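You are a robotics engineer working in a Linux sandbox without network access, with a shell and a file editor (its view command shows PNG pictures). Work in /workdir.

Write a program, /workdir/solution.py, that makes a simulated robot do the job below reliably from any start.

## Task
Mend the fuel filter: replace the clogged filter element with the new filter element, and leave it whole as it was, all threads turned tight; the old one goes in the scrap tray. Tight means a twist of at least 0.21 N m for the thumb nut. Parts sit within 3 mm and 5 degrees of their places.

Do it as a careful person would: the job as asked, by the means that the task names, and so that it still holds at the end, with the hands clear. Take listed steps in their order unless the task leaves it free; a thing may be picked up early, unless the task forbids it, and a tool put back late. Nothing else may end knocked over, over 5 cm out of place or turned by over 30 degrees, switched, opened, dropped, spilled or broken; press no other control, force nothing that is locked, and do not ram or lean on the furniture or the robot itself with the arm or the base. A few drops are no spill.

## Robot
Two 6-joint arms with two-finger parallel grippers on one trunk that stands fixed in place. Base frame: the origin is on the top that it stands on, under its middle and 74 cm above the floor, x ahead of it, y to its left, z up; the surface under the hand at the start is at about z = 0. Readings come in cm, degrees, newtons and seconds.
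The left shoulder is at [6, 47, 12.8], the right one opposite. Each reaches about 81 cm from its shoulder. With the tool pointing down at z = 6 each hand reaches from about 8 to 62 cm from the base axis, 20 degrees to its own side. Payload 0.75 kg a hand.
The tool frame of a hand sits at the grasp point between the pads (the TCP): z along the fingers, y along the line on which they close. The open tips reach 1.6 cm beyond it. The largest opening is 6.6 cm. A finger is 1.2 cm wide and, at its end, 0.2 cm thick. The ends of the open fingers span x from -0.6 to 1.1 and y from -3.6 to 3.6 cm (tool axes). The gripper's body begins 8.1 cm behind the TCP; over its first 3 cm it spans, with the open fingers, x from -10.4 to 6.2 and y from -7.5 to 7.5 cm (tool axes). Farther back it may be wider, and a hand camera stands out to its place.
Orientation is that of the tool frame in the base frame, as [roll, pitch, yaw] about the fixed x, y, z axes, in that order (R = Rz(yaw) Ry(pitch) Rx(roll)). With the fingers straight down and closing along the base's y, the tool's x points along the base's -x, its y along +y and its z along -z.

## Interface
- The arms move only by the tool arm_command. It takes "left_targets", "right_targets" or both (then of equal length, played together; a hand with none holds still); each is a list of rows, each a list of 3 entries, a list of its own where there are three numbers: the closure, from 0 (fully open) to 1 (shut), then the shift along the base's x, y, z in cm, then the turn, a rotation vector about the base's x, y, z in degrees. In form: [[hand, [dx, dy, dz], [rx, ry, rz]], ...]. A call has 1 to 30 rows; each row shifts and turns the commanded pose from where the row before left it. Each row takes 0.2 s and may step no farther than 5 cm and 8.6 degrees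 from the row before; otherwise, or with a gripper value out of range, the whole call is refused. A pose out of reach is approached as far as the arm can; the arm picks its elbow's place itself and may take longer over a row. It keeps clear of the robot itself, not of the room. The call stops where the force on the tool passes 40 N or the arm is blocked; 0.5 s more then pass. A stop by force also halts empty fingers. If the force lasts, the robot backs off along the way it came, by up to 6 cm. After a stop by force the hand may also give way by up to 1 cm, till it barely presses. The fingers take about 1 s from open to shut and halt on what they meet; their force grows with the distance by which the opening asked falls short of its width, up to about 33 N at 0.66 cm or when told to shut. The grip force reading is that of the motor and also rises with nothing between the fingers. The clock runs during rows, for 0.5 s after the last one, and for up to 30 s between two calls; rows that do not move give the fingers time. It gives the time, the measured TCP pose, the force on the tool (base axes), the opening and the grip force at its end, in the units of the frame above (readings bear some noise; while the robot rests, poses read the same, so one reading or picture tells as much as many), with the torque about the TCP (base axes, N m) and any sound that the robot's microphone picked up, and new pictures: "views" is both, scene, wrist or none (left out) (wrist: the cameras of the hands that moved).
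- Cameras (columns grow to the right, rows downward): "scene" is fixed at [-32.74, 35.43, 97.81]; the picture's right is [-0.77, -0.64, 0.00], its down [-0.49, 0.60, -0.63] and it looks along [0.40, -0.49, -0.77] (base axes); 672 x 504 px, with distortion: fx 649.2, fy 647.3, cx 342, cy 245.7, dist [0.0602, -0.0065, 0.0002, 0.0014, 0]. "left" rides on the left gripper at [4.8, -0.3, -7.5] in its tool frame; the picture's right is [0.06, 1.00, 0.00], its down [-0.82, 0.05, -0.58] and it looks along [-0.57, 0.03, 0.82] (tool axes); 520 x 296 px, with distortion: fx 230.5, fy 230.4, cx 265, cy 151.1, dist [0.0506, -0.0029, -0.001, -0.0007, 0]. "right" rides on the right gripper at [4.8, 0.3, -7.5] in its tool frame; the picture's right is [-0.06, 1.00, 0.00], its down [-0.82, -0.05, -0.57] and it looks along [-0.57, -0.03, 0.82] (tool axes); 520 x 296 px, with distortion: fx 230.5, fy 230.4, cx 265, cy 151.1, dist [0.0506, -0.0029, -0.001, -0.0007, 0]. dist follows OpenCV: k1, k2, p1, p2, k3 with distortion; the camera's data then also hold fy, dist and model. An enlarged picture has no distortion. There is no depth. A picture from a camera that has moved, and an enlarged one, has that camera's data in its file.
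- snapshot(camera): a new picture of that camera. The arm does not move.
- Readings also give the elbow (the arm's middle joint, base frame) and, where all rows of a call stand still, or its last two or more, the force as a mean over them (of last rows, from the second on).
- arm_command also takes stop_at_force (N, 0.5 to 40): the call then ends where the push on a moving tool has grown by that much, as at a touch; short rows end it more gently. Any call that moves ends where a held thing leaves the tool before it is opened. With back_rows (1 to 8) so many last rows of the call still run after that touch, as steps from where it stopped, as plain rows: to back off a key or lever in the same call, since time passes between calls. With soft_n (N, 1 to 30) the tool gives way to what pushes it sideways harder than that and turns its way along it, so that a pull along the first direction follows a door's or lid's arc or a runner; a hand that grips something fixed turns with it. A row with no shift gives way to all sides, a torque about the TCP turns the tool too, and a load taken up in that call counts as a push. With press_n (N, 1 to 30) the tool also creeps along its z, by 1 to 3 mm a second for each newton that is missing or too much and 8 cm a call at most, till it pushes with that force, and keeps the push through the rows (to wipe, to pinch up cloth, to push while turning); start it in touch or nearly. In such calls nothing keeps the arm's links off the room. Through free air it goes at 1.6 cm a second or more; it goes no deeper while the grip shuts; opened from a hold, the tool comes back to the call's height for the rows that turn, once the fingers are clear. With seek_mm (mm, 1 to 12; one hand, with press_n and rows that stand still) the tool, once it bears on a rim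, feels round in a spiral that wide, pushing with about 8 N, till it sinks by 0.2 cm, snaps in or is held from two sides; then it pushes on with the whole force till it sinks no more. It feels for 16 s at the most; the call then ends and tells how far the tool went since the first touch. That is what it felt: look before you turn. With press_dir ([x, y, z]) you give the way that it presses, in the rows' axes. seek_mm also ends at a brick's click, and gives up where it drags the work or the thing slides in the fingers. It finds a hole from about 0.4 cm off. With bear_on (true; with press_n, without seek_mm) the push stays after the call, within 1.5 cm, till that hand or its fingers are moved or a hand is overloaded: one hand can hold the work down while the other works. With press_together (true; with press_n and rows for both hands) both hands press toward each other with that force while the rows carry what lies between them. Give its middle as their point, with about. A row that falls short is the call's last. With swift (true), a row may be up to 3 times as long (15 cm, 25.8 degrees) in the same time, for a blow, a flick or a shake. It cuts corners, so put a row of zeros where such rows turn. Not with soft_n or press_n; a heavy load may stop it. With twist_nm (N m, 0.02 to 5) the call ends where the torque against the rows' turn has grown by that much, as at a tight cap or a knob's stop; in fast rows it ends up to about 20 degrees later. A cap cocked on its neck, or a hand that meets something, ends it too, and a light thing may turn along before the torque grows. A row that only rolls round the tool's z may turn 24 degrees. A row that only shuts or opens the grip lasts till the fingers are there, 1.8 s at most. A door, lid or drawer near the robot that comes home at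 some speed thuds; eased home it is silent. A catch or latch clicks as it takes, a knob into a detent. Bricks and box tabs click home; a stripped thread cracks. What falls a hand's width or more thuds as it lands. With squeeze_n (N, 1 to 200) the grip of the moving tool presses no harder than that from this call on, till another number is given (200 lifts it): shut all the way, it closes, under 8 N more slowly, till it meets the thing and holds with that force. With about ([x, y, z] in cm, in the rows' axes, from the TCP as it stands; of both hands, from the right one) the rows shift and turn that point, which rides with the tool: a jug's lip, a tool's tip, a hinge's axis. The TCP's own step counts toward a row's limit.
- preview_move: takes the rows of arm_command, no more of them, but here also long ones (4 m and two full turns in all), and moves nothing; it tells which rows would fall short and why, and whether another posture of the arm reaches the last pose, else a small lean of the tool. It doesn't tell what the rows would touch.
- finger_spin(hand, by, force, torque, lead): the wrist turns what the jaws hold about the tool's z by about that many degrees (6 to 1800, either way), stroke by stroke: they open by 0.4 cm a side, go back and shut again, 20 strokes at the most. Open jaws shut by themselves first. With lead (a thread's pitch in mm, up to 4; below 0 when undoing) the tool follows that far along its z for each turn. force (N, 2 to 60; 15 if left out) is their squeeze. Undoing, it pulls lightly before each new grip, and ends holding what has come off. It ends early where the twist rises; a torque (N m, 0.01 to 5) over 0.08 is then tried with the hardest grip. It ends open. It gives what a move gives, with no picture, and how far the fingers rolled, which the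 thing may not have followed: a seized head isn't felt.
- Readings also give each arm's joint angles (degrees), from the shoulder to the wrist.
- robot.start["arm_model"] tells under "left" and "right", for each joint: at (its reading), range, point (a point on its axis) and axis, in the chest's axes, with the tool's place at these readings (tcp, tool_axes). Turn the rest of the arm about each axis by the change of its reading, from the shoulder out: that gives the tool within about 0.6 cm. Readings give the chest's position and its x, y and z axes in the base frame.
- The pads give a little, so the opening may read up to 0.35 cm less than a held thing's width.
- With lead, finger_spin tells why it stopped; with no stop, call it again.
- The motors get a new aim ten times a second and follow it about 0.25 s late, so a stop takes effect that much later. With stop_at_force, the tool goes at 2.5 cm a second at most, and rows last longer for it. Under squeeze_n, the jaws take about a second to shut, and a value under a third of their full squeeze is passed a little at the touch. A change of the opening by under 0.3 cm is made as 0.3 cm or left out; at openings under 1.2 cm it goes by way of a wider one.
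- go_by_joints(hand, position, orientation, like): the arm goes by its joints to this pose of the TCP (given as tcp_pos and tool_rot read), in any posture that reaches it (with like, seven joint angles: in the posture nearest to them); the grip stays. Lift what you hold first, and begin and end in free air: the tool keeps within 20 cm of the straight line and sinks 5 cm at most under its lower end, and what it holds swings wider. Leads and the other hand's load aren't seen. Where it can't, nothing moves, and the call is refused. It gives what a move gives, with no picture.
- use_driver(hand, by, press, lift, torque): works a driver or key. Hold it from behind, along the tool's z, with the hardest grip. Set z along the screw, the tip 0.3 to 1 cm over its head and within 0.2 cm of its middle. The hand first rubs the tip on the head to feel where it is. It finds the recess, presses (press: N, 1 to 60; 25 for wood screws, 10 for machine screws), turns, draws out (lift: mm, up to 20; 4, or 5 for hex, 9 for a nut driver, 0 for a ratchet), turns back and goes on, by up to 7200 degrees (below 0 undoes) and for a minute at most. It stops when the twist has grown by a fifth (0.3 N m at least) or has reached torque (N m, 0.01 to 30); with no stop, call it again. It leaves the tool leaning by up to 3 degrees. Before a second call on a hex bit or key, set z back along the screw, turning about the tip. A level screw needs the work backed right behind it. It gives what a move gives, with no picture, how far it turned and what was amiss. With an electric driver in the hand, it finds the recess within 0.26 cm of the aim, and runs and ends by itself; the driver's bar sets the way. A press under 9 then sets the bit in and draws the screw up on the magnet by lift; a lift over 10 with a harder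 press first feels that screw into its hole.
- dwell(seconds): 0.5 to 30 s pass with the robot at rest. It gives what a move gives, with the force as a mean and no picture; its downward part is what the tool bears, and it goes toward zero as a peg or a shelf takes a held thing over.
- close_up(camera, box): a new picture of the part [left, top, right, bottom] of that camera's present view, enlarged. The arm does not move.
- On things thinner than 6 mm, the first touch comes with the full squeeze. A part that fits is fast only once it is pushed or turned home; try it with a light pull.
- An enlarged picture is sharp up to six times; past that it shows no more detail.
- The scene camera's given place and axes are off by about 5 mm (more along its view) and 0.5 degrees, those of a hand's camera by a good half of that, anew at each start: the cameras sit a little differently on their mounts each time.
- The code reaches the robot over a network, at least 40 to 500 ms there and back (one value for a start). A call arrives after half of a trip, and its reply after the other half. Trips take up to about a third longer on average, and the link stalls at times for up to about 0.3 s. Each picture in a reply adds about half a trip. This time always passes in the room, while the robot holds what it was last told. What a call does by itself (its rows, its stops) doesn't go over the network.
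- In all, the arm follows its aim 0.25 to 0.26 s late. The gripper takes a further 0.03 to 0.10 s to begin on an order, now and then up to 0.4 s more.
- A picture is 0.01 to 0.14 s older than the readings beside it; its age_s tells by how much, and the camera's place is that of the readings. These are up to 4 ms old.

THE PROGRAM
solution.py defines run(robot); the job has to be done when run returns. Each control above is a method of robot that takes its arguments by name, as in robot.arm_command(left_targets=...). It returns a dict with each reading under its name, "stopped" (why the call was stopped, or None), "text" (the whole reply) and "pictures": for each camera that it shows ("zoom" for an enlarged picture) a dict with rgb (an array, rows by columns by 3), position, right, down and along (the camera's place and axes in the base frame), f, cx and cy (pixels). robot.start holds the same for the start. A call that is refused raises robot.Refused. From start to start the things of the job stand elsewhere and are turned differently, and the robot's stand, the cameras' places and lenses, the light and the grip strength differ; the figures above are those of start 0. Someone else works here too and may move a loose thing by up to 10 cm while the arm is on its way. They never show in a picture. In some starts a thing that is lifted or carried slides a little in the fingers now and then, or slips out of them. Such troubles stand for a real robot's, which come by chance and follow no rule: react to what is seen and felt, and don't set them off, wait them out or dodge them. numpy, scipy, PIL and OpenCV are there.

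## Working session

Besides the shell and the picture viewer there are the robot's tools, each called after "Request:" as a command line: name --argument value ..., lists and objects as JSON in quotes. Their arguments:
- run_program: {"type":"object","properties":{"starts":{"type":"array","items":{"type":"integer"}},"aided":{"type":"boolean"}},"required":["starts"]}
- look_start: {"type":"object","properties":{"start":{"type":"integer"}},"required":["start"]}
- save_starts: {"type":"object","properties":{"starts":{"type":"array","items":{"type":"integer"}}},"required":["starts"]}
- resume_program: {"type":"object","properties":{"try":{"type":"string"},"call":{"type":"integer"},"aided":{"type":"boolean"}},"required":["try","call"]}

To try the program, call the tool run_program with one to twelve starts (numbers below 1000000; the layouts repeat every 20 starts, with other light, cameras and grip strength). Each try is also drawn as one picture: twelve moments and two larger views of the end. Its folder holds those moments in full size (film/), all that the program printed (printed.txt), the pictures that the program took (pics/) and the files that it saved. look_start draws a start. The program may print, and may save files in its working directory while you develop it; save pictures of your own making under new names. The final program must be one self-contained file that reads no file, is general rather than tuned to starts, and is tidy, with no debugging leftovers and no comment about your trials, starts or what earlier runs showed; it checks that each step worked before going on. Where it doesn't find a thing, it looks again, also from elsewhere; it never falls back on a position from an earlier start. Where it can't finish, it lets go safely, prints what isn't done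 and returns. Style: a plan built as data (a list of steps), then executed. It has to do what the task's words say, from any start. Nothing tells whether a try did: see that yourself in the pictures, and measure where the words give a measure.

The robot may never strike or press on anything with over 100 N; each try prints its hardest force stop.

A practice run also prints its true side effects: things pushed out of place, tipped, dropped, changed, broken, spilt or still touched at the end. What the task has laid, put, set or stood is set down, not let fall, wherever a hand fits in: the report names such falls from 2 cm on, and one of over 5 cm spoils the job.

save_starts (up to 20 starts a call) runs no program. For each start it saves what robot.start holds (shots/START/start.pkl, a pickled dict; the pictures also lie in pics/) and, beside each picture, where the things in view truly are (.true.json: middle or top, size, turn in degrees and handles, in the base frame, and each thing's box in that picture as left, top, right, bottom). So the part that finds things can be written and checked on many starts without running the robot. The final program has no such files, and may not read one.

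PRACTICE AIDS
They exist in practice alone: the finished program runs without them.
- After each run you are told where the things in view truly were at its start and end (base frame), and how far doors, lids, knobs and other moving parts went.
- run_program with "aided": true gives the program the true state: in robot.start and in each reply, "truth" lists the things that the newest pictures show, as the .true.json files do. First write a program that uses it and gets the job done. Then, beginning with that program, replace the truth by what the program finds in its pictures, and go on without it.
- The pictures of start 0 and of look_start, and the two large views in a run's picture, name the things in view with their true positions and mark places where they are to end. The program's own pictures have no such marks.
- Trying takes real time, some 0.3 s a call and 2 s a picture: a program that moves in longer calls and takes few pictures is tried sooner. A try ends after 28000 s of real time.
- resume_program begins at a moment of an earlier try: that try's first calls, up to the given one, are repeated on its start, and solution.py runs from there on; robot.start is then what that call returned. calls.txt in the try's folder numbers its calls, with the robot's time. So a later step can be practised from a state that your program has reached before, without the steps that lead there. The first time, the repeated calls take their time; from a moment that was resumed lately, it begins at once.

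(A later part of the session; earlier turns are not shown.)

```bash
cd /workdir; cat src/40* src/45* src/50*
```

```text
# ---------------------------------------------------------------- arms

JOINTS = [0, 1, 3, 4, 5, 6]
OPEN_WIDTH = 6.6
STILL = np.array([0.06, 0.12, 0.15, 0.12, 0.15, 0.2])


class Arm:
    """One arm, driven in true poses.

    Its joints read off by `offsets`, and friction keeps each `slack` behind its aim.
    Both are learnt while it works.
    """

    def __init__(self, link, side):
        self.link, self.side = link, side
        start = link.reply
        model = start["arm_model"][side]
        chest = axes_frame(start["chest axes"], start["chest position"])
        self.zero = np.array(model["at"])[JOINTS]
        self.limits = np.array(model["range"])[JOINTS]
        self.points = apply(chest, model["point"])[JOINTS]
        self.axes = unit(np.array(model["axis"])[JOINTS] @ chest[:3, :3].T)
        self.home = chest @ axes_frame(model["tool_axes"], model["tcp"])
        self.shoulder = self.points[1]
        self.wrist = apply(inv(self.home), self.points[4])
        self.span = norm(self.points[2] - self.shoulder) + norm(self.points[4] - self.points[2])
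        self.roll_sign = np.sign(self.axes[5] @ self.home[:3, 2])
        self.offsets = np.zeros(6)
        self.slack = np.array([0.25, 0.7, 0.6, 0.2, 0.15, 0.3])
        self.way, self.bias = np.zeros(6), np.zeros(6)
        self.goal, self.moved = self.joints(), np.zeros(6, bool)
        self.mount = inv(self.reading()) @ given_pose(link.robot.start["pictures"][side])
        self.aim = self.holding(self.joints())
        self.closure, self.emptied = 0.0, False

    def value(self, name):
        return np.array(self.link.reply[f"{self.side}_{name}"])

    def reading(self):
        rotation = Rotation.from_euler("xyz", self.value("tool_rot"), degrees=True)
        return frame(rotation.as_matrix(), self.value("tcp_pos"))

    def joints(self):
        """The joint readings, refined by the finer reading of the tool's place."""
        joints = self.value("joint angles")[JOINTS]
        pose, jacobian = self.chain(joints)
        weights = np.array([10, 10, 10, 1, 1, 1])
        rows = np.r_[jacobian * weights[:, None], np.eye(6)]
        errors = np.r_[change(pose, self.reading()) * weights, np.zeros(6)]
        return joints + np.linalg.lstsq(rows, errors, rcond=None)[0]

    def chain(self, joints):
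        """The tool's pose and the arm's Jacobian at these joint angles."""
        pose, axes, points = np.eye(4), [], []
        for axis, point, angle in zip(self.axes, self.points, joints - self.zero):
            axes.append(pose[:3, :3] @ axis)
            points.append(apply(pose, point))
            rotation = cv2.Rodrigues(axis * np.radians(angle))[0]
            pose = pose @ frame(rotation, point - rotation @ point)
        pose = pose @ self.home
        levers = np.radians(np.cross(axes, pose[:3, 3] - np.array(points)))
        return pose, np.c_[levers, axes].T

    def pose(self):
        return self.chain(self.joints() + self.offsets)[0]

    def holding(self, joints):
        """The command under which the arm, sagging at shoulder and elbow, rests at these readings."""
        reach = norm(apply(self.chain(joints)[0], self.wrist)[:2] - self.shoulder[:2])
        return self.chain(joints - np.array([0, 0.034 * reach - 0.55, 0.7, 0, 0, 0]))[0]

    def facing(self, place):
        return bearing(np.asarray(place)[:2] - self.shoulder[:2])

    def rolled(self):
        """The wrist's roll about the tool's z."""
        return self.joints()[5] * self.roll_sign

    def spare(self, pose):
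        """How much farther than to this pose the arm could stretch."""
        return self.span - norm(apply(pose, self.wrist) - self.shoulder)

    def solve(self, pose, near=None):
        """The joint readings at a pose, elbow up, or just short of it at full stretch; None if out of reach."""
        wrist, short = apply(pose, self.wrist), max(0.0, 0.8 - self.spare(pose))
        if short > 2:
            return None
        pose = shift(*short * unit(self.shoulder - wrist)) @ pose
        if near is None:
            waist = wrap(self.facing(wrist) - self.facing(self.points[4])) * self.axes[0, 2]
            near = np.array([self.zero[0] + waist, 15, 70, 0, 80, 0])
            near[5] = to_vector(inv(self.chain(near)[0]) @ pose)[5] * self.roll_sign
        joints = near
        for _ in range(25):
            reached, jacobian = self.chain(joints + self.offsets)
            error = change(reached, pose)
            if norm(error) < 0.01:
                inside = (joints > self.limits[:, 0] + 2) & (joints < self.limits[:, 1] - 2)
                return joints if inside.all() else None
            step = np.linalg.lstsq(jacobian, error, rcond=None)[0]
            joints = joints + step * min(1.0, 30 / abs(step).max())
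        return None

    def play(self, aims, **options):
        """Command these poses, one a row. True if the arm went through all of them."""
        rows = []
        for aim in aims:
            step = change(self.aim, aim)
            count = int(max(norm(step[:3]) / 4.9, norm(step[3:]) / 8.4)) + 1
            rows += [[self.closure, (step[:3] / count).tolist(), (step[3:] / count).tolist()]] * count
            self.aim = aim
        return self.send(rows, **options)

    def send(self, rows, **options):
        for first in range(0, len(rows), 30):
            targets = {f"{self.side}_targets": rows[first:first + 30]}
            stopped = self.link.call("arm_command", **targets, **options)["stopped"]
            self.emptied = "left the tool" in str(stopped)
            if stopped:
                self.aim = self.holding(self.joints())
                return False
        return True

    def follow(self, poses, **options):
        """Go through these poses, each joint's aim leading it by its slack. True if the arm went through."""
        aims, last = [], self.joints()
        self.goal, self.moved = last, np.zeros(6, bool)
        for pose in poses:
            self.goal = self.solve(pose, self.goal)
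            if self.goal is None:
                raise Trouble(f"the {self.side} arm cannot reach {pose[:3, 3].round(1)}")
            moving = abs(self.goal - last) > STILL
            self.way = np.where(moving, np.sign(self.goal - last), self.way)
            last, self.moved = np.where(moving, self.goal, last), self.moved | moving
            aims.append(self.holding(self.goal + self.bias + self.way * self.slack))
        return self.play(aims, **options)

    def learn(self):
        """After a short move through free air, correct slack and bias by where the joints came to rest."""
        error = np.clip(self.joints() - self.goal, -0.5, 0.5)
        self.slack = np.clip(self.slack - 0.3 * error * self.way * self.moved, 0.05, 1.5)
        self.bias = np.clip(self.bias - 0.3 * error, -0.8, 0.8)

    def relax(self):
        """Stop pushing."""
        self.way = np.zeros(6)
        self.play([self.holding(self.joints() + self.bias)])

    def trim(self):
        """In free air, rock the joints ever less, so that they come to rest on their aim."""
        centre = self.joints() + self.bias
        pose, jacobian = self.chain(centre)
        way = np.sign(np.linalg.solve(jacobian, np.r_[0, 0, 0, heading(self.facing(pose[:3, 3]) + 45)]))
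        sizes = [1.0, 1.0, -1.0, -1.0, 0.8, 0.8, -0.65, -0.65, 0.5, 0.5, -0.4, -0.4, 0.2, 0.0]
        through = self.play([self.holding(centre + size * way * (1.6 * self.slack + 0.3)) for size in sizes])
        self.aim, self.way, self.bias = self.holding(self.joints()), np.zeros(6), np.zeros(6)
        return through

    def between(self, start, goal):
        """Poses along the straight way from start to goal, on which the wrist rolls within its range."""
        roll, last_roll = (wrap(self.facing(pose[:3, 3]) - yaw_of(pose)) for pose in (start, goal))
        first, last = (turn(z=-yaw_of(pose)) @ pose for pose in (start, goal))
        tipping, poses = change(first, last), []
        count = int(max(apart(start, goal) / 2.2, abs(last_roll - roll) / 7, norm(tipping[3:]) / 7)) + 1
        for share in np.linspace(0, 1, count + 1):
            place = start[:3, 3] + share * (goal[:3, 3] - start[:3, 3])
            yaw = self.facing(place) - roll - share * (last_roll - roll)
            poses.append(frame((turn(z=yaw) @ changed(first, share * tipping))[:3, :3], place))
        return poses

    def grip(self, width):
        """Set the fingers to this opening; 0 shuts them. Returns the opening that they end at."""
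        self.closure = float(np.clip(1 - width / OPEN_WIDTH, 0, 1))
        self.play([self.aim] * 2)
        return float(self.value("width"))

    def roll(self, angle, pace=23.0, rest=0, **options):
        """Roll about the tool's own axis, then stand still for some rows. True if the arm went through."""
        count = int(abs(angle) / pace) + 1
        rows = [[self.closure, [0, 0, 0], (self.aim[:3, 2] * angle / count).tolist()]] * count
        self.aim = self.aim @ turn(z=angle)
        return self.send(rows + [[self.closure, [0, 0, 0], [0, 0, 0]]] * rest, **options)


# ---------------------------------------------------------------- cameras

class Link:
    """The robot, with its newest readings."""

    def __init__(self, robot):
        self.robot, self.reply = robot, dict(robot.start)

    def call(self, name, **arguments):
        try:
            reply = getattr(self.robot, name)(**arguments)
        except self.robot.Refused as refusal:
            raise Trouble(f"{name} was refused: {refusal}") from refusal
        self.reply.update(reply)
        return reply


class Camera:
    """The scene camera, or the one on an arm."""

    def __init__(self, link, arm=None):
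        self.link, self.arm, self.name = link, arm, arm.side if arm else "scene"
        self.lens = link.robot.start["pictures"][self.name]
        self.stand = given_pose(self.lens)

    def pose(self):
        return self.arm.pose() @ self.arm.mount if self.arm else self.stand

    def view(self, picture, fingers=False):
        view = View(picture, self.pose())
        if self.arm and not fingers:
            for side in (1, -1):
                view.blank(apply(self.arm.pose(), (FINGER + (0, self.arm.value("width") / 2, 0)) * (1, side, 1)))
        return view

    def look(self):
        return self.view(self.link.call("snapshot", camera=self.name)["pictures"][self.name])

    def look_at(self, points, fingers=False):
        """An enlarged picture that holds these points."""
        whole = View(self.lens, self.pose())
        pixels = np.clip(whole.pixels(points), 0, whole.size)
        half = whole.size / 2 * np.clip((np.ptp(pixels, axis=0) / whole.size).max(), 1 / 5, 1)
        middle = np.clip((pixels.min(0) + pixels.max(0)) / 2, half, whole.size - half)
        box = np.r_[middle - half, middle + half].round().astype(int).tolist()
        return self.view(self.link.call("close_up", camera=self.name, box=box)["pictures"]["zoom"], fingers)


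def around(pose, radius, low, high):
    """Points that enclose a cylinder about the pose's z."""
    return apply(pose, drum(radius, low, high))


Sighting = namedtuple("Sighting", "joints seen root")
PIVOT = shift(z=10)  # the point of the filter that its fits turn about


class Calibration:
    """An arm's joint offsets, its camera's mount and the filter's place, from what that camera saw."""

    def __init__(self, arm, filter_pose):
        self.arm, self.filter = arm, filter_pose
        self.first_mount, self.first_filter, self.state = arm.mount, filter_pose, np.zeros(15)
        self.of_filter, self.of_fingers = [], []
        self.usual = [arm.solve(hand_pose(arm.shoulder * (1, 1, 0) + r * heading(arm.facing((20, 0))) + (0, 0, 14),
                                          arm.facing((20, 0)))) for r in (35, 50)]

    def sighting(self, view, found, pivot, floor):
        """floor: the doubt, in cm and degrees, that is left however sharp the picture is."""
        doubt = inv(found.weight + 1e-3 * np.eye(6)) + np.diag(np.repeat(floor, 3) ** 2)
        return Sighting(self.arm.joints(), inv(view.pose) @ found.pose @ pivot,
                        np.linalg.cholesky(inv(doubt)).T)

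    def add_filter(self, view, found):
        self.of_filter.append(self.sighting(view, found, PIVOT, (0.02, 0.05)))
        self.solve()

    def add_fingers(self, view, found):
        self.of_fingers.append(self.sighting(view, found, shift(), (0.02, 0.05)))
        self.solve()

    def unpack(self, state):
        place = shift(*state[12:14]) @ self.first_filter @ turn(z=state[14])
        return state[:6], self.first_mount @ from_vector(state[6:12]), place

    def misfit(self, state):
        offsets, mount, place = self.unpack(state)
        chain = self.arm.chain
        parts = [state / np.r_[4, 1, 1, 4, 1, 5, [0.25] * 3, [0.35] * 3, 1.5, 1.5, 10]]
        parts += [change(chain(joints)[0], chain(joints + offsets)[0])[:3] / 0.6 for joints in self.usual]
        parts += [s.root @ to_vector(inv(mount @ s.seen)) for s in self.of_fingers]
        parts += [s.root @ to_vector(inv(chain(s.joints + offsets)[0] @ mount @ s.seen) @ place @ PIVOT)
                  for s in self.of_filter]
        return np.concatenate(parts)

    def solve(self):
        self.state = least_squares(self.misfit, self.state, loss="soft_l1", f_scale=3.0, max_nfev=20).x
        self.arm.offsets, self.arm.mount, self.filter = self.unpack(self.state)




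# ---------------------------------------------------------------- the things of the job

ON_FILTER, LOOSE, IN_HAND, LOST = range(4)
STUD_TOP, PLATE_TOP, TRAY_FLOOR = 13.9, 0.62, 0.4
TRAY_HALF = np.array([7.3, 6.3])
CRUISE = 10.0  # nothing passes over the table lower than this
PINCH = 1.2  # where the pads bear, along the tool's z

# hold is the part's pose in the tool frame, and tilt the angle between the hand and the part's axis.
Grip = namedtuple("Grip", "hold width tilt")


def grips(height, width, tilts, aside=0.0):
    """The ways to pinch a part at a height. A slanting fingertip is drawn back, so that it reaches no deeper."""
    return [Grip(inv(hand_pose((0, aside, height + 0.38 * np.sin(np.radians(2 * abs(tilt)))), 0, tilt) @
                     shift(z=-PINCH)), width, tilt) for tilt in tilts]


class Part:
    """A loose part. Its pose is that of its foot, which rests at the height seat when on the filter.

    leans are the angles at which it can rest on the table, and perches the heights at which the filter can catch it.
    """

    def __init__(self, name, shape, pieces, seat, leans, perches, grips):
        self.name, self.shape, self.pieces, self.seat = name, shape, pieces, seat
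        self.leans, self.perches, self.grips = leans, perches, grips
        self.state, self.pose = ON_FILTER, None
        self.centre = shift(z=shape.height / 2)
        self.upright = next(grip for grip in grips if grip.tilt == 0)

    def bulk(self, margin=0.0):
        radius, height = self.shape.radius + margin, self.shape.height + margin
        return np.vstack([drum(radius, -margin, height), drum(radius / 2, -margin, height)])

    def middle(self, pose):
        return (pose @ self.centre)[:3, 3]

    def pivot(self, pose):
        """The base's axes at the part's middle, in the part's frame."""
        return inv(pose) @ shift(*self.middle(pose))

    def postures(self, lean, step):
        """The part at rest at this lean, its middle over the origin, turned round in steps."""
        pose = turn(y=lean) @ inv(self.centre)
        radii, heights = self.shape.corners.T
        pose = shift(z=-apply(pose, np.c_[radii, 0 * radii, heights])[:, 2].min()) @ pose
        return [turn(z=yaw) @ pose for yaw in range(0, 360, step if lean % 180 else 360)]


def make_parts():
    slants = range(-70, 71, 10)
    by_wall = [grip for side in (1, -1) for grip in grips(1.2, 0.4, (-160, -150, -140, 140, 150, 160, 180), 3.5 * side)]
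    parts = {"nut": Part("thumb nut", NUT, NUT_PIECES, 12.6, (0, 90, 180), (13.2, 10.8),
                         grips(1.05, 3.1, range(-170, 181, 10))),
             "cover": Part("cover", COVER, COVER_PIECES, 6.8, (0, 90, 139.4, 180), (6.8, 10.3),
                           grips(4.75, 3.1, slants) + by_wall),
             "old": Part("clogged element", OLD_ELEMENT, OLD_PIECES, 1.8, (0, 90), (1.8, 7.45),
                         grips(6.8, 5.3, range(-90, 91, 10))),
             "new": Part("new element", NEW_ELEMENT, NEW_PIECES, 1.8, (0, 90), (1.8, 7.45),
                         grips(6.8, 5.3, range(-90, 91, 10)))}
    parts["new"].state = LOST
    return parts


class Bench:
    """What is known of the table and of the things on it."""

    def __init__(self):
        self.table, self.parts = Table(), make_parts()
        self.filter, self.tray = None, None
        self.fixtures = [(0.0, 0.0, 4.5, 8.0)]

    def fitted(self, but=None):
        """The filter as it stands: its shapes, each at its height."""
        return [(PLATE, 0), (BOWL, 0)] + [(part.shape, part.seat) for part in self.parts.values()
                                          if part.state == ON_FILTER and part is not but]

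    def pieces(self):
        """The coloured pieces of all that is known, a little enlarged."""
        pieces = [(drum(radius + 1, 0, height) + (x, y, 0), BLACK) for x, y, radius, height in self.fixtures]
        pieces += [(apply(self.filter, points), colour) for points, colour in
                   ((block(6.8, 5.3, 0, 0.6), BLACK), (drum(4.1, 0, 7.5), BLACK), (block(7.2, 1.1, 2, 4.5), YELLOW))]
        for part in self.parts.values():
            if part.state in (ON_FILTER, LOOSE):
                pose = part.pose if part.state == LOOSE else self.filter @ shift(z=part.seat)
                pieces += [(apply(pose, part.bulk(0.5)), colour) for _, colour in part.pieces]
        return pieces

    def on_filter(self, place):
        return apart(place, self.filter) < 4.5 and place[2, 3] > 1.5

    def in_tray(self, point, margin=0.0):
        return self.tray is not None and (abs(apply(inv(self.tray), point)[:2]) < TRAY_HALF - margin).all()

    def floor(self, point):
        """The height of what lies under a point."""
        on_plate = (abs(apply(inv(self.filter), point)[:2]) < PLATE.HALF).all()
        return PLATE_TOP if on_plate else TRAY_FLOOR if self.in_tray(point) else 0.0

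    def obstacles(self, but=None, with_filter=True):
        """Upright cylinders round all that is known: x, y, radius, height."""
        rows = list(self.fixtures)
        if self.filter is not None and with_filter:
            rows += [(*self.filter[:2, 3], *size) for size in ((3.9, 10.9), (1.7, 14.4))]
            rows += [(*apply(self.filter, (x, 0, 0))[:2], 1.0, 4.5) for x in (-6, -4.5, 4.5, 6)]
        if self.tray is not None:
            wall = np.array([(a, b) for side in (1, -1) for along in np.linspace(-1, 1, 11)
                             for a, b in ((side, along), (along, side))]) * TRAY_HALF
            rows += [(*apply(self.tray, (x, y, 0))[:2], 0.5, 3.5) for x, y in wall]
        for part in self.parts.values():
            if part.state == LOOSE and part is not but:
                points = apply(part.pose, part.bulk())
                middle = points.mean(0)[:2]
                rows.append((*middle, norm(points[:, :2] - middle, axis=1).max(), points[:, 2].max()))
        return np.array(rows)

    def rise(self, points):
        """How far the points must rise to pass over everything, the board that leans behind the filter too."""
        rows, floors = self.obstacles(), np.full(len(points), CRUISE)
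        if self.filter is not None:
            floors = np.clip(1.6 * (points[:, 0] - self.filter[0, 3] - 7), CRUISE, 28)
        near = norm(points[:, None, :2] - rows[:, :2], axis=2) < rows[:, 2] + 1.5
        return max(0.0, (np.maximum(np.where(near, rows[:, 3] + 1.5, 0).max(1), floors) - points[:, 2]).max())

    def risk(self, points):
        """How deep the points may be in unknown things, taken to slope up from the bare table's border."""
        return max(0.0, (1.5 * (2 - self.table.room(points)) - points[:, 2]).max())

    def free_spots(self, count=40, spacing=3.0):
        """Places to set a part down at: on bare table and near the filter, the best first."""
        points, rows, spots = self.table.grid[::3, ::3].reshape(-1, 3), self.obstacles(), []
        room = np.minimum(self.table.room(points),
                          (norm(points[:, None, :2] - rows[:, :2], axis=2) - rows[:, 2] - 1).min(1))
        room = np.minimum(room, norm(points[:, :2] - (-6, 0), axis=1) - 11)
        cost = norm(points - self.filter[:3, 3], axis=1) - 4 * np.minimum(room, 7.5)
        for point in points[room > 4.5][np.argsort(cost[room > 4.5])]:
            if len(spots) < count and not self.in_tray(point) and all(norm(point - spot) > spacing for spot in spots):
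                spots.append(point)
        return [shift(*spot) for spot in spots]


def clearance(points, cylinders):
    """The least distance of the points from upright cylinders; below 0 inside one."""
    beside = norm(points[:, None, :2] - cylinders[:, :2], axis=2) - cylinders[:, 2]
    return np.maximum(beside, points[:, 2:] - cylinders[:, 3]).min()


def past_pole(points):
    """How far ahead the points must move to keep clear of the robot's pole, which leans back from the origin."""
    fronts = 2.7 - 0.37 * np.maximum(points[:, 2], 7) + np.sqrt(np.maximum(4.5 ** 2 - points[:, 1] ** 2, 0))
    return max(0.0, np.where(abs(points[:, 1]) < 4.5, fronts - points[:, 0], 0).max())
```

```bash
cd /workdir; cat src/60* src/65*
```

```text
# ---------------------------------------------------------------- hands

TOUCH = 5.0  # N
Stance = namedtuple("Stance", "effort pose")


def standoff(part, hold):
    """The step back along the tool's z that frees the open fingers from a part."""
    return shift(z=apply(hold, part.bulk())[:, 2].min() - 3.2)


class Hand:
    """An arm with its camera, and what it holds."""

    def __init__(self, link, side, bench):
        self.bench, self.arm = bench, Arm(link, side)
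        self.camera = Camera(link, self.arm)
        self.filter = None  # the filter's pose as this hand has measured it
        self.part, self.grip, self.hold = None, None, None
        bench.fixtures.append((*self.arm.shoulder[:2], 8.0, 14.0))

    # ---- moving

    def check(self, through):
        """Raise if the hand has lost what it held, or was stopped."""
        if self.part and (self.arm.emptied or self.arm.value("width") < self.grip.width - 1):
            raise Trouble(f"the {self.release(LOST).name} slipped out of the fingers")
        if not through:
            raise Trouble(f"the {self.arm.side} arm was stopped")

    def move(self, goal, pace=1.0):
        self.check(self.arm.follow(straight([self.arm.pose(), goal], pace)))

    def settle(self, goal, within=0.05):
        """Creep to a goal close by, in free air."""
        for _ in range(5):
            error = change(goal, self.arm.pose())
            if norm(error[:2]) < within and abs(error[2]) < 3 * within and norm(error[3:]) < 8 * within:
                return
            self.move(goal, 0.5)
            self.arm.learn()

    def bulk(self):
        return np.vstack([HAND, apply(self.hold, self.part.bulk()) if self.part else FINGER])

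    def raised(self, pose):
        """The pose, lifted until the hand and its load pass over everything."""
        return shift(z=self.bench.rise(apply(pose, self.bulk()))) @ pose

    def travel(self, goal):
        """Go to a goal by way of a safe height, and round the pole."""
        start = self.arm.pose()
        way = self.arm.between(start, goal)
        heights = maximum_filter1d([self.raised(pose)[2, 3] for pose in way], 3)
        way = [shift(z=height - pose[2, 3]) @ pose for height, pose in zip(heights, way)]
        bends = maximum_filter1d([past_pole(apply(pose, self.bulk())) for pose in way], 3)
        bent = [self.raised(shift(x=bend) @ pose) for bend, pose in zip(bends, way)]
        self.check(self.arm.follow(straight([start, way[0]], 1.2) + straight([way[0], *bent[1:-1], way[-1]], 2.6) +
                                   straight([way[-1], goal], 1.2) + [goal]))
        for allowed in (1.2, 2.5):
            if norm(change(goal, self.arm.pose()) / (1, 1, 1, 2, 2, 2)) < allowed:
                return
            self.check(self.arm.trim())
            if apart(goal, self.arm.pose()) < 4:
                self.move(goal)
        raise Trouble(f"the {self.arm.side} arm did not get to {goal[:3, 3].round(1)}")

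    def park(self):
        goal = hand_pose((*(self.arm.shoulder[:2] + (22, 0)), 32), 0)
        if apart(self.arm.pose(), goal) > 6 or self.arm.pose()[2, 3] < 28:
            self.travel(goal)

    def advance(self, goal, way=-UP, beyond=0.0):
        """Go in small steps along way to goal and on by beyond, until the tool bears on something.

        Returns how far short of the goal it does, or None.
        """
        def short():
            return (goal - self.arm.pose())[:3, 3] @ way

        pushes, length = [], short() + beyond
        for left in np.linspace(length, 0, int(abs(length) / 0.4) + 2)[1:]:
            self.check(self.arm.follow([shift(*(beyond - left) * way) @ goal]))
            pushes.append(-self.arm.value("contact_force") @ way)
            if pushes[-1] - np.median(pushes[-6:-1] or pushes) > TOUCH:
                return short()
            self.arm.learn()
        return None

    # ---- choosing poses

    def reaches(self, pose):
        return self.arm.spare(pose) > 2.5 and not past_pole(apply(pose, HAND)) and self.arm.solve(pose) is not None

    def vantage(self, target, back, above, roll=0.0):
        """A pose from which the camera looks down on a point, tilted no more than the reach calls for."""
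        for share in (1, 0.5, 0):
            for tilt in (0, 10, 20, 30, 40):
                pose = self.raised(shift(*target) @ turn(z=self.arm.facing(target)) @ turn(y=-tilt) @
                                   turn(z=-share * roll) @ hand_pose((-back, 0, above), 0))
                if self.reaches(pose):
                    return pose
        raise Trouble(f"the {self.arm.side} hand cannot look at {np.round(target)}")

    def stance(self, part, place, hold, rolls=range(-135, 136, 15)):
        """The handiest tool pose that holds a part so at a place, turned about its axis as it suits; or None."""
        axis, facing, on_filter = place[:3, 2], self.arm.facing(place[:3, 3]), self.bench.on_filter(place)
        across = unit(np.cross(axis, [heading(facing - roll) for roll in rolls] if abs(axis[2]) > 0.85 else [UP, -UP]))
        obstacles, options = None, []
        for y in across:
            pose = frame(np.c_[np.cross(y, axis), y, axis], place[:3, 3]) @ inv(hold)
            tilt, roll, points = 180 - lean(pose), abs(wrap(facing - yaw_of(pose))), apply(pose, HAND)
            if tilt > 62 or roll > 150 or points[:len(PALM), 2].min() < 1.2 or self.arm.spare(pose) < 2.5:
                continue
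            obstacles = self.bench.obstacles(part, not on_filter) if obstacles is None else obstacles
            gap = clearance(points, obstacles)
            if gap > 0:
                risk = 0 if on_filter else self.bench.risk(points)
                options.append(Stance(tilt / 10 + (tilt / 25) ** 2 + roll / 40 + 4 * max(0, 1.5 - gap) + risk, pose))
        for option in sorted(options, key=lambda option: option.effort):
            lift = self.bench.rise(np.vstack([apply(option.pose, HAND), apply(place, part.bulk())]))
            if self.reaches(option.pose) and self.reaches(shift(z=lift) @ option.pose):
                return option
        return None

    # ---- looking

    def look(self, points=None):
        """A picture, enlarged on the points if any are given, without what the hand holds."""
        view = self.camera.look() if points is None else self.camera.look_at(points)
        if self.part:
            view.blank(apply(self.arm.pose() @ self.hold, self.part.bulk(0.3)))
        return view

    def calibrate(self):
        """Measure the arm's errors and the filter's place, by looking at the filter from several sides."""
        guess, model = self.bench.filter, self.bench.fitted()
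        self.arm.grip(OPEN_WIDTH)
        self.travel(self.vantage((guess @ PIVOT)[:3, 3], 9, 17))
        view = self.look()
        tries = [fit(view, model, guess @ turn(z=yaw), (2, 2, 1, 5, 5, 8), PIVOT, search=5, reach=0.8)
                 for yaw in range(-90, 90, 12)]
        found = max(tries, key=lambda found: found.support * found.count)
        if found.support < 0.45:
            raise Trouble("the filter is not where it seemed to be")
        calibration = Calibration(self.arm, shift(*guess[:3, 3]) @ turn(z=yaw_of(found.pose)))
        calibration.add_filter(view, found)
        for back, above, roll in ((7, 14, 0), (3, 10, 70), (3, 10, -70), (0, 8, 0)):
            self.travel(self.vantage((calibration.filter @ PIVOT)[:3, 3], back, above, roll))
            view = self.look(around(calibration.filter, 6.5, 0, 15))
            found = fit(view, model, calibration.filter, (0.8, 0.8, 0.8, 3, 3, 4), PIVOT, search=1.5, reach=0.5)
            if found.support < 0.45:
                raise Trouble("the filter could not be measured")
            calibration.add_filter(view, found)
            if not roll:
                view = self.camera.look_at(around(self.arm.pose(), 4.5, 0, 1.6), fingers=True)
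                found = fit(view, [(finger_edges(self.arm.value("width")), 0)], self.arm.pose(),
                            (0.3, 0.3, 0.3, 0.4, 0.4, 0.4), shift(), search=0.5, reach=0.3)
                if found.support > 0.4:
                    calibration.add_fingers(view, found)
        self.filter = self.bench.filter = calibration.filter

    def hiders(self, part):
        """The shapes that may hide some of a part, each with its pose."""
        return [(shape, self.filter @ shift(z=z)) for shape, z in self.bench.fitted(but=part)]

    def inspect(self, part, near):
        """Look from two sides for a part near a point, on the filter if the point is. True if it is there."""
        perched, views = self.bench.on_filter(shift(*near)), []
        for roll in (70, -70):
            self.travel(self.vantage(near, 9, 18, roll))
            views.append(self.look(apply(shift(*near) @ inv(part.centre), part.bulk(4.5 if perched else 3.5))))
        if perched:
            guesses = [self.filter @ shift(z=z) for z in part.perches]
        else:
            guesses = [match.pose for view in views for lean in part.leans for match in
                       matches(view, part.pieces, part.postures(lean, 15), self.bench.pieces(), near[:2] - 3.3,
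                               near[:2] + 3.2)]
            guesses = [shift(z=self.bench.floor(part.middle(guess))) @ guess for guess in guesses]
        found = [judge(views, part, guess, perched, self.hiders(part)) for guess in guesses]
        best = max(found, key=lambda match: match.score, default=Match(0, None))
        if best.score > 0.4:
            part.state, part.pose = LOOSE, best.pose
        return best.score > 0.4

    def measure(self, part, doubt):
        """Correct the pose of a part that rests within doubt cm of where it is thought to be. True if it does."""
        view = self.look(apply(part.pose, part.bulk(doubt + 0.7)))
        found = fit(view, [(part.shape, 0)], part.pose, (doubt, doubt, 0.2, 1.5, 1.5, 5), part.pivot(part.pose),
                    search=doubt, others=self.hiders(part))
        if found.support > 0.45:
            middle, moved = part.middle(part.pose), part.middle(found.pose) - part.middle(part.pose)
            swung = change(part.pose, found.pose)[5]
            part.pose = shift(*middle + moved * (1, 1, 0)) @ turn(z=swung) @ shift(*-middle) @ part.pose
        return found.support > 0.45

    def measure_hold(self):
        """Look how the part sits in the fingers."""
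        part, tool = self.part, self.arm.pose()
        view = self.camera.look_at(apply(tool @ self.hold, part.bulk(0.8)))
        found = fit(view, [(part.shape, 0)], tool @ self.hold, (0.3, 0.1, 0.3, 1.0, 4, 1.0),
                    inv(self.hold) @ shift(z=PINCH), search=0.8)
        if found.support > 0.4:
            self.hold = inv(tool) @ found.pose

    def seated(self, part):
        """Look whether a part sits on the filter as it should."""
        top = shift(z=part.shape.height)
        for roll in (0, 60):
            self.travel(self.vantage((self.filter @ PIVOT)[:3, 3], 5, 11, roll))
            view, rest = self.look(around(self.filter, 6, 0, 15)), self.bench.fitted(but=part)
            whole = fit(view, rest, self.filter, (0.3, 0.3, 0.2, 0.4, 0.4, 1), PIVOT, search=0.5,
                        others=[(part.shape, self.filter @ shift(z=part.seat))]).pose
            seat = whole @ shift(z=part.seat)
            found = fit(view, [(part.shape, 0)], seat, (0.1, 0.1, 0.6, 2, 2, 0.1), top,
                        others=[(shape, whole @ shift(z=z)) for shape, z in rest])
            error = inv(seat @ top) @ found.pose @ top
            if found.support > 0.35 and norm(error[:3, 3]) < 0.3 and lean(error) < 5:
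                return True
        return False

    # ---- taking and putting

    def approach(self, part, grip, **choice):
        """Bring the open fingers round a part."""
        self.arm.grip(OPEN_WIDTH)
        if part.state == ON_FILTER:
            part.pose = self.filter @ shift(z=part.seat)
        stance = self.stance(part, part.pose, grip.hold, **choice)
        if stance is None:
            raise Trouble(f"the {self.arm.side} hand cannot get at the {part.name}")
        part.pose, back = stance.pose @ grip.hold, standoff(part, grip.hold)

        def aim(doubt):
            if part.state == LOOSE and not self.measure(part, doubt):
                part.state = LOST
                raise Trouble(f"the {part.name} is not where it was")
            return part.pose @ inv(grip.hold)

        self.travel(stance.pose @ back @ shift(z=-2))
        self.check(self.arm.trim())
        goal = aim(2.5)
        self.move(goal @ back)
        self.settle(goal @ back, 0.1)
        goal = aim(0.8)
        short = self.advance(goal, goal[:3, 2])
        if short is None:
            self.settle(aim(0.6))
        elif short < 0.6:
            self.move(goal @ shift(z=-short - 0.2))
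        else:
            self.move(goal @ back)
            part.state = LOST
            raise Trouble(f"the fingers met something on their way to the {part.name}")

    def shut_on(self, part, grip):
        if abs(self.arm.grip(0) - grip.width) > 0.45:
            self.arm.grip(OPEN_WIDTH)
            part.state = LOST
            raise Trouble(f"the fingers did not close on the {part.name} as they should")

    def lift(self, part, grip):
        """Lift the part that the fingers are shut on."""
        self.part, self.grip, self.hold, part.state = part, grip, grip.hold, IN_HAND
        self.move(self.raised(self.arm.pose()), 0.5)

    def take(self, part, grip):
        self.approach(part, grip)
        self.shut_on(part, grip)
        self.lift(part, grip)

    def offer(self, place, entry, **choice):
        """Bring the held part to entry cm over a place. Returns the tool pose that puts it there."""
        stance = self.stance(self.part, place, self.grip.hold, **choice)
        if stance is None:
            raise Trouble(f"the {self.arm.side} hand cannot bring the {self.part.name} to its place")
        target = stance.pose @ self.grip.hold
        self.travel(shift(z=entry + 1.2) @ target @ inv(self.hold))
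        self.check(self.arm.trim())
        self.measure_hold()
        self.settle(shift(z=entry) @ target @ inv(self.hold))
        return target

    def insert(self, target, entry, depth):
        """Lower the held part along the stud until it bears within depth of its target; try aside where it catches."""
        for aside in [(0, 0)] + [size * heading(angle)[:2] for size in (0.17, 0.32) for angle in range(0, 360, 72)]:
            goal = shift(*aside) @ target @ inv(self.hold)
            self.settle(shift(z=entry) @ goal)
            height = self.advance(goal, beyond=1.5)
            if height is not None and height < depth:
                return
            self.move(shift(z=entry + 0.5) @ goal, 0.5)
            self.measure_hold()
        raise Trouble(f"the {self.part.name} does not go onto the stud")

    def set_down(self, place):
        """Set the held part down at a place."""
        part = self.part
        target = self.offer(place, 4.5 if self.bench.in_tray(place[:3, 3]) else 2.0)
        height = self.advance(target @ inv(self.hold), beyond=1.5)
        if height is not None and height > 0.9:
            self.bench.table.strike_out(place)
            raise Trouble(f"something is in the way where the {part.name} should go")
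        self.let_go(LOST if height is None else LOOSE)
        part.pose = shift(*(part.middle(part.pose) - part.middle(target))[:2]) @ target

    def release(self, state):
        """Open the fingers. Returns the part that they held."""
        part, self.part = self.part, None
        part.state, part.pose = state, self.arm.pose() @ self.hold
        self.arm.grip(OPEN_WIDTH)
        return part

    def let_go(self, state):
        """Stop pushing, open the fingers and draw them back from the part."""
        self.arm.relax()
        self.move(self.arm.pose() @ standoff(self.release(state), self.hold), 0.6)


def judge(views, part, guess, perched, hiders):
    """Fit a guess at a part's pose to two views. It scores by its edges, and by how well the views agree."""
    pose, rays, supports = guess, [], []
    for view in views:
        found = fit(view, [(part.shape, 0)], pose, (2, 2, 0.05) + ((8, 8, 1) if perched else (2, 2, 15)),
                    part.pivot(pose), search=3.5 if perched else 1.5, reach=0.5, others=hiders)
        pose = found.pose
        rays.append(unit(part.middle(pose) - view.eye))
        supports.append(found.support)
    across = [np.eye(3) - np.outer(ray, ray) for ray in rays]
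    middle = np.linalg.solve(sum(across) + 1e-3 * np.eye(3),
                             sum(a @ view.eye for a, view in zip(across, views)) + 1e-3 * part.middle(pose))
    gap, rise = 2 * norm(across[0] @ (middle - views[0].eye)), middle[2] - part.middle(guess)[2]
    score = np.mean(supports) / (1 + (gap / 1.2) ** 2 + (rise / (2.5 if perched else 1.0)) ** 2)
    return Match(score, shift(*middle - part.middle(pose) - (not perched) * rise * UP) @ pose)


# ---------------------------------------------------------------- the thread

PITCH = 0.125
STROKE = 145.0  # the wrist rolls this far to either side
TIGHT = 0.33  # N m, with a margin over the 0.21 asked
MOST_STROKES = 16


class Thread:
    """The thumb nut on its stud, and the hand that turns it."""

    def __init__(self, hand, nut):
        self.hand, self.arm, self.nut = hand, hand.arm, nut
        self.turned = 0.0  # how many degrees the nut is off its seat
        self.length = None  # at how many degrees it came off
        self.free = []  # torque readings with the nut running free

    def twist(self):
        """The torque against turning home."""
        return self.arm.value("moment")[2]

    def regrip(self, roll):
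        """Open, wind the wrist back to roll, centre the hand and shut."""
        self.arm.grip(self.nut.upright.width + 1.8)
        self.hand.check(self.arm.roll(roll - self.arm.rolled()))
        place = self.hand.filter[:3, 3] + (0, 0, self.nut.seat + PITCH * np.clip(self.turned, 0, 2400) / 360)
        self.hand.settle(shift(*place) @ turn(z=yaw_of(self.arm.pose())) @ inv(self.nut.upright.hold), 0.1)
        self.hand.shut_on(self.nut, self.nut.upright)

    def comes_off(self):
        """Pull lightly at the nut. If the thread holds it, the hand goes back."""
        aim, height = self.arm.aim, self.arm.pose()[2, 3]
        self.hand.check(self.arm.play([shift(z=z) @ aim for z in (0.4, 0.8, 1.2, 1.3, 1.3)]))
        if self.arm.pose()[2, 3] - height > 0.55 and self.arm.value("width") > self.nut.upright.width - 0.35:
            return True
        self.hand.check(self.arm.play([aim] * 2))
        return False

    def undo(self):
        """Unscrew the nut and lift it off."""
        self.hand.approach(self.nut, self.nut.upright, rolls=[0])
        for _ in range(MOST_STROKES):
            self.regrip(STROKE)
            self.hand.check(self.arm.roll(-30, 5) and self.arm.roll(30 - 2 * STROKE))
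            self.turned += 2 * STROKE
            if self.turned > 1200 and self.comes_off():
                self.turned = self.length = self.length or self.turned
                self.hand.lift(self.nut, self.nut.upright)
                return
        raise Trouble("the thumb nut does not come off")

    def start(self):
        """Set the held nut on the stud and turn it until the thread has taken it."""
        hand, entry = self.hand, 1.0
        for _ in range(3):
            target = hand.offer(hand.filter @ shift(z=STUD_TOP - 0.5), entry, rolls=[-STROKE])
            skew = inv(hand.grip.hold) @ hand.hold
            if lean(skew) > 7 or norm(apply(skew, (0, 0, 1))[:2]) > 0.35:
                hand.grip = hand.grip._replace(tilt=None)
                raise Trouble("the thumb nut sits askew in the fingers")
            hand.insert(target, entry, 0.3)
            ran = self.arm.roll(2 * STROKE, 12, twist_nm=0.2)
            hand.check(True)
            self.free = [self.twist()]
            if not ran or not self.comes_off():
                self.nut.state, hand.part, self.turned = ON_FILTER, None, self.length - 2 * STROKE
                if not ran:
                    raise Trouble("the thumb nut binds on the thread")
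                return
        raise Trouble("the thread does not take the thumb nut")

    def do_up(self):
        """Run the nut down, at first in whole strokes, then in short steps until it is tight."""
        while self.turned > 2 * STROKE + 450:
            self.regrip(-STROKE)
            ran = self.arm.roll(2 * STROKE, twist_nm=0.15)
            self.turned = self.turned - 2 * STROKE if ran else 0.0
            self.free += [self.twist()] * ran
        for _ in range(MOST_STROKES):
            self.regrip(-STROKE)
            self.turned, twist = self.turned - 2 * STROKE, 0.0
            while self.arm.rolled() < STROKE or (twist > 0.1 and self.arm.rolled() < STROKE + 20):
                self.hand.check(self.arm.roll(2 if twist > 0.1 else 8, 4.1, rest=2))
                twist = self.twist() - np.median(self.free)
                if twist > TIGHT:
                    return
                if twist < 0.1:
                    self.free.append(self.twist())
        raise Trouble("the thumb nut does not get tight")
```

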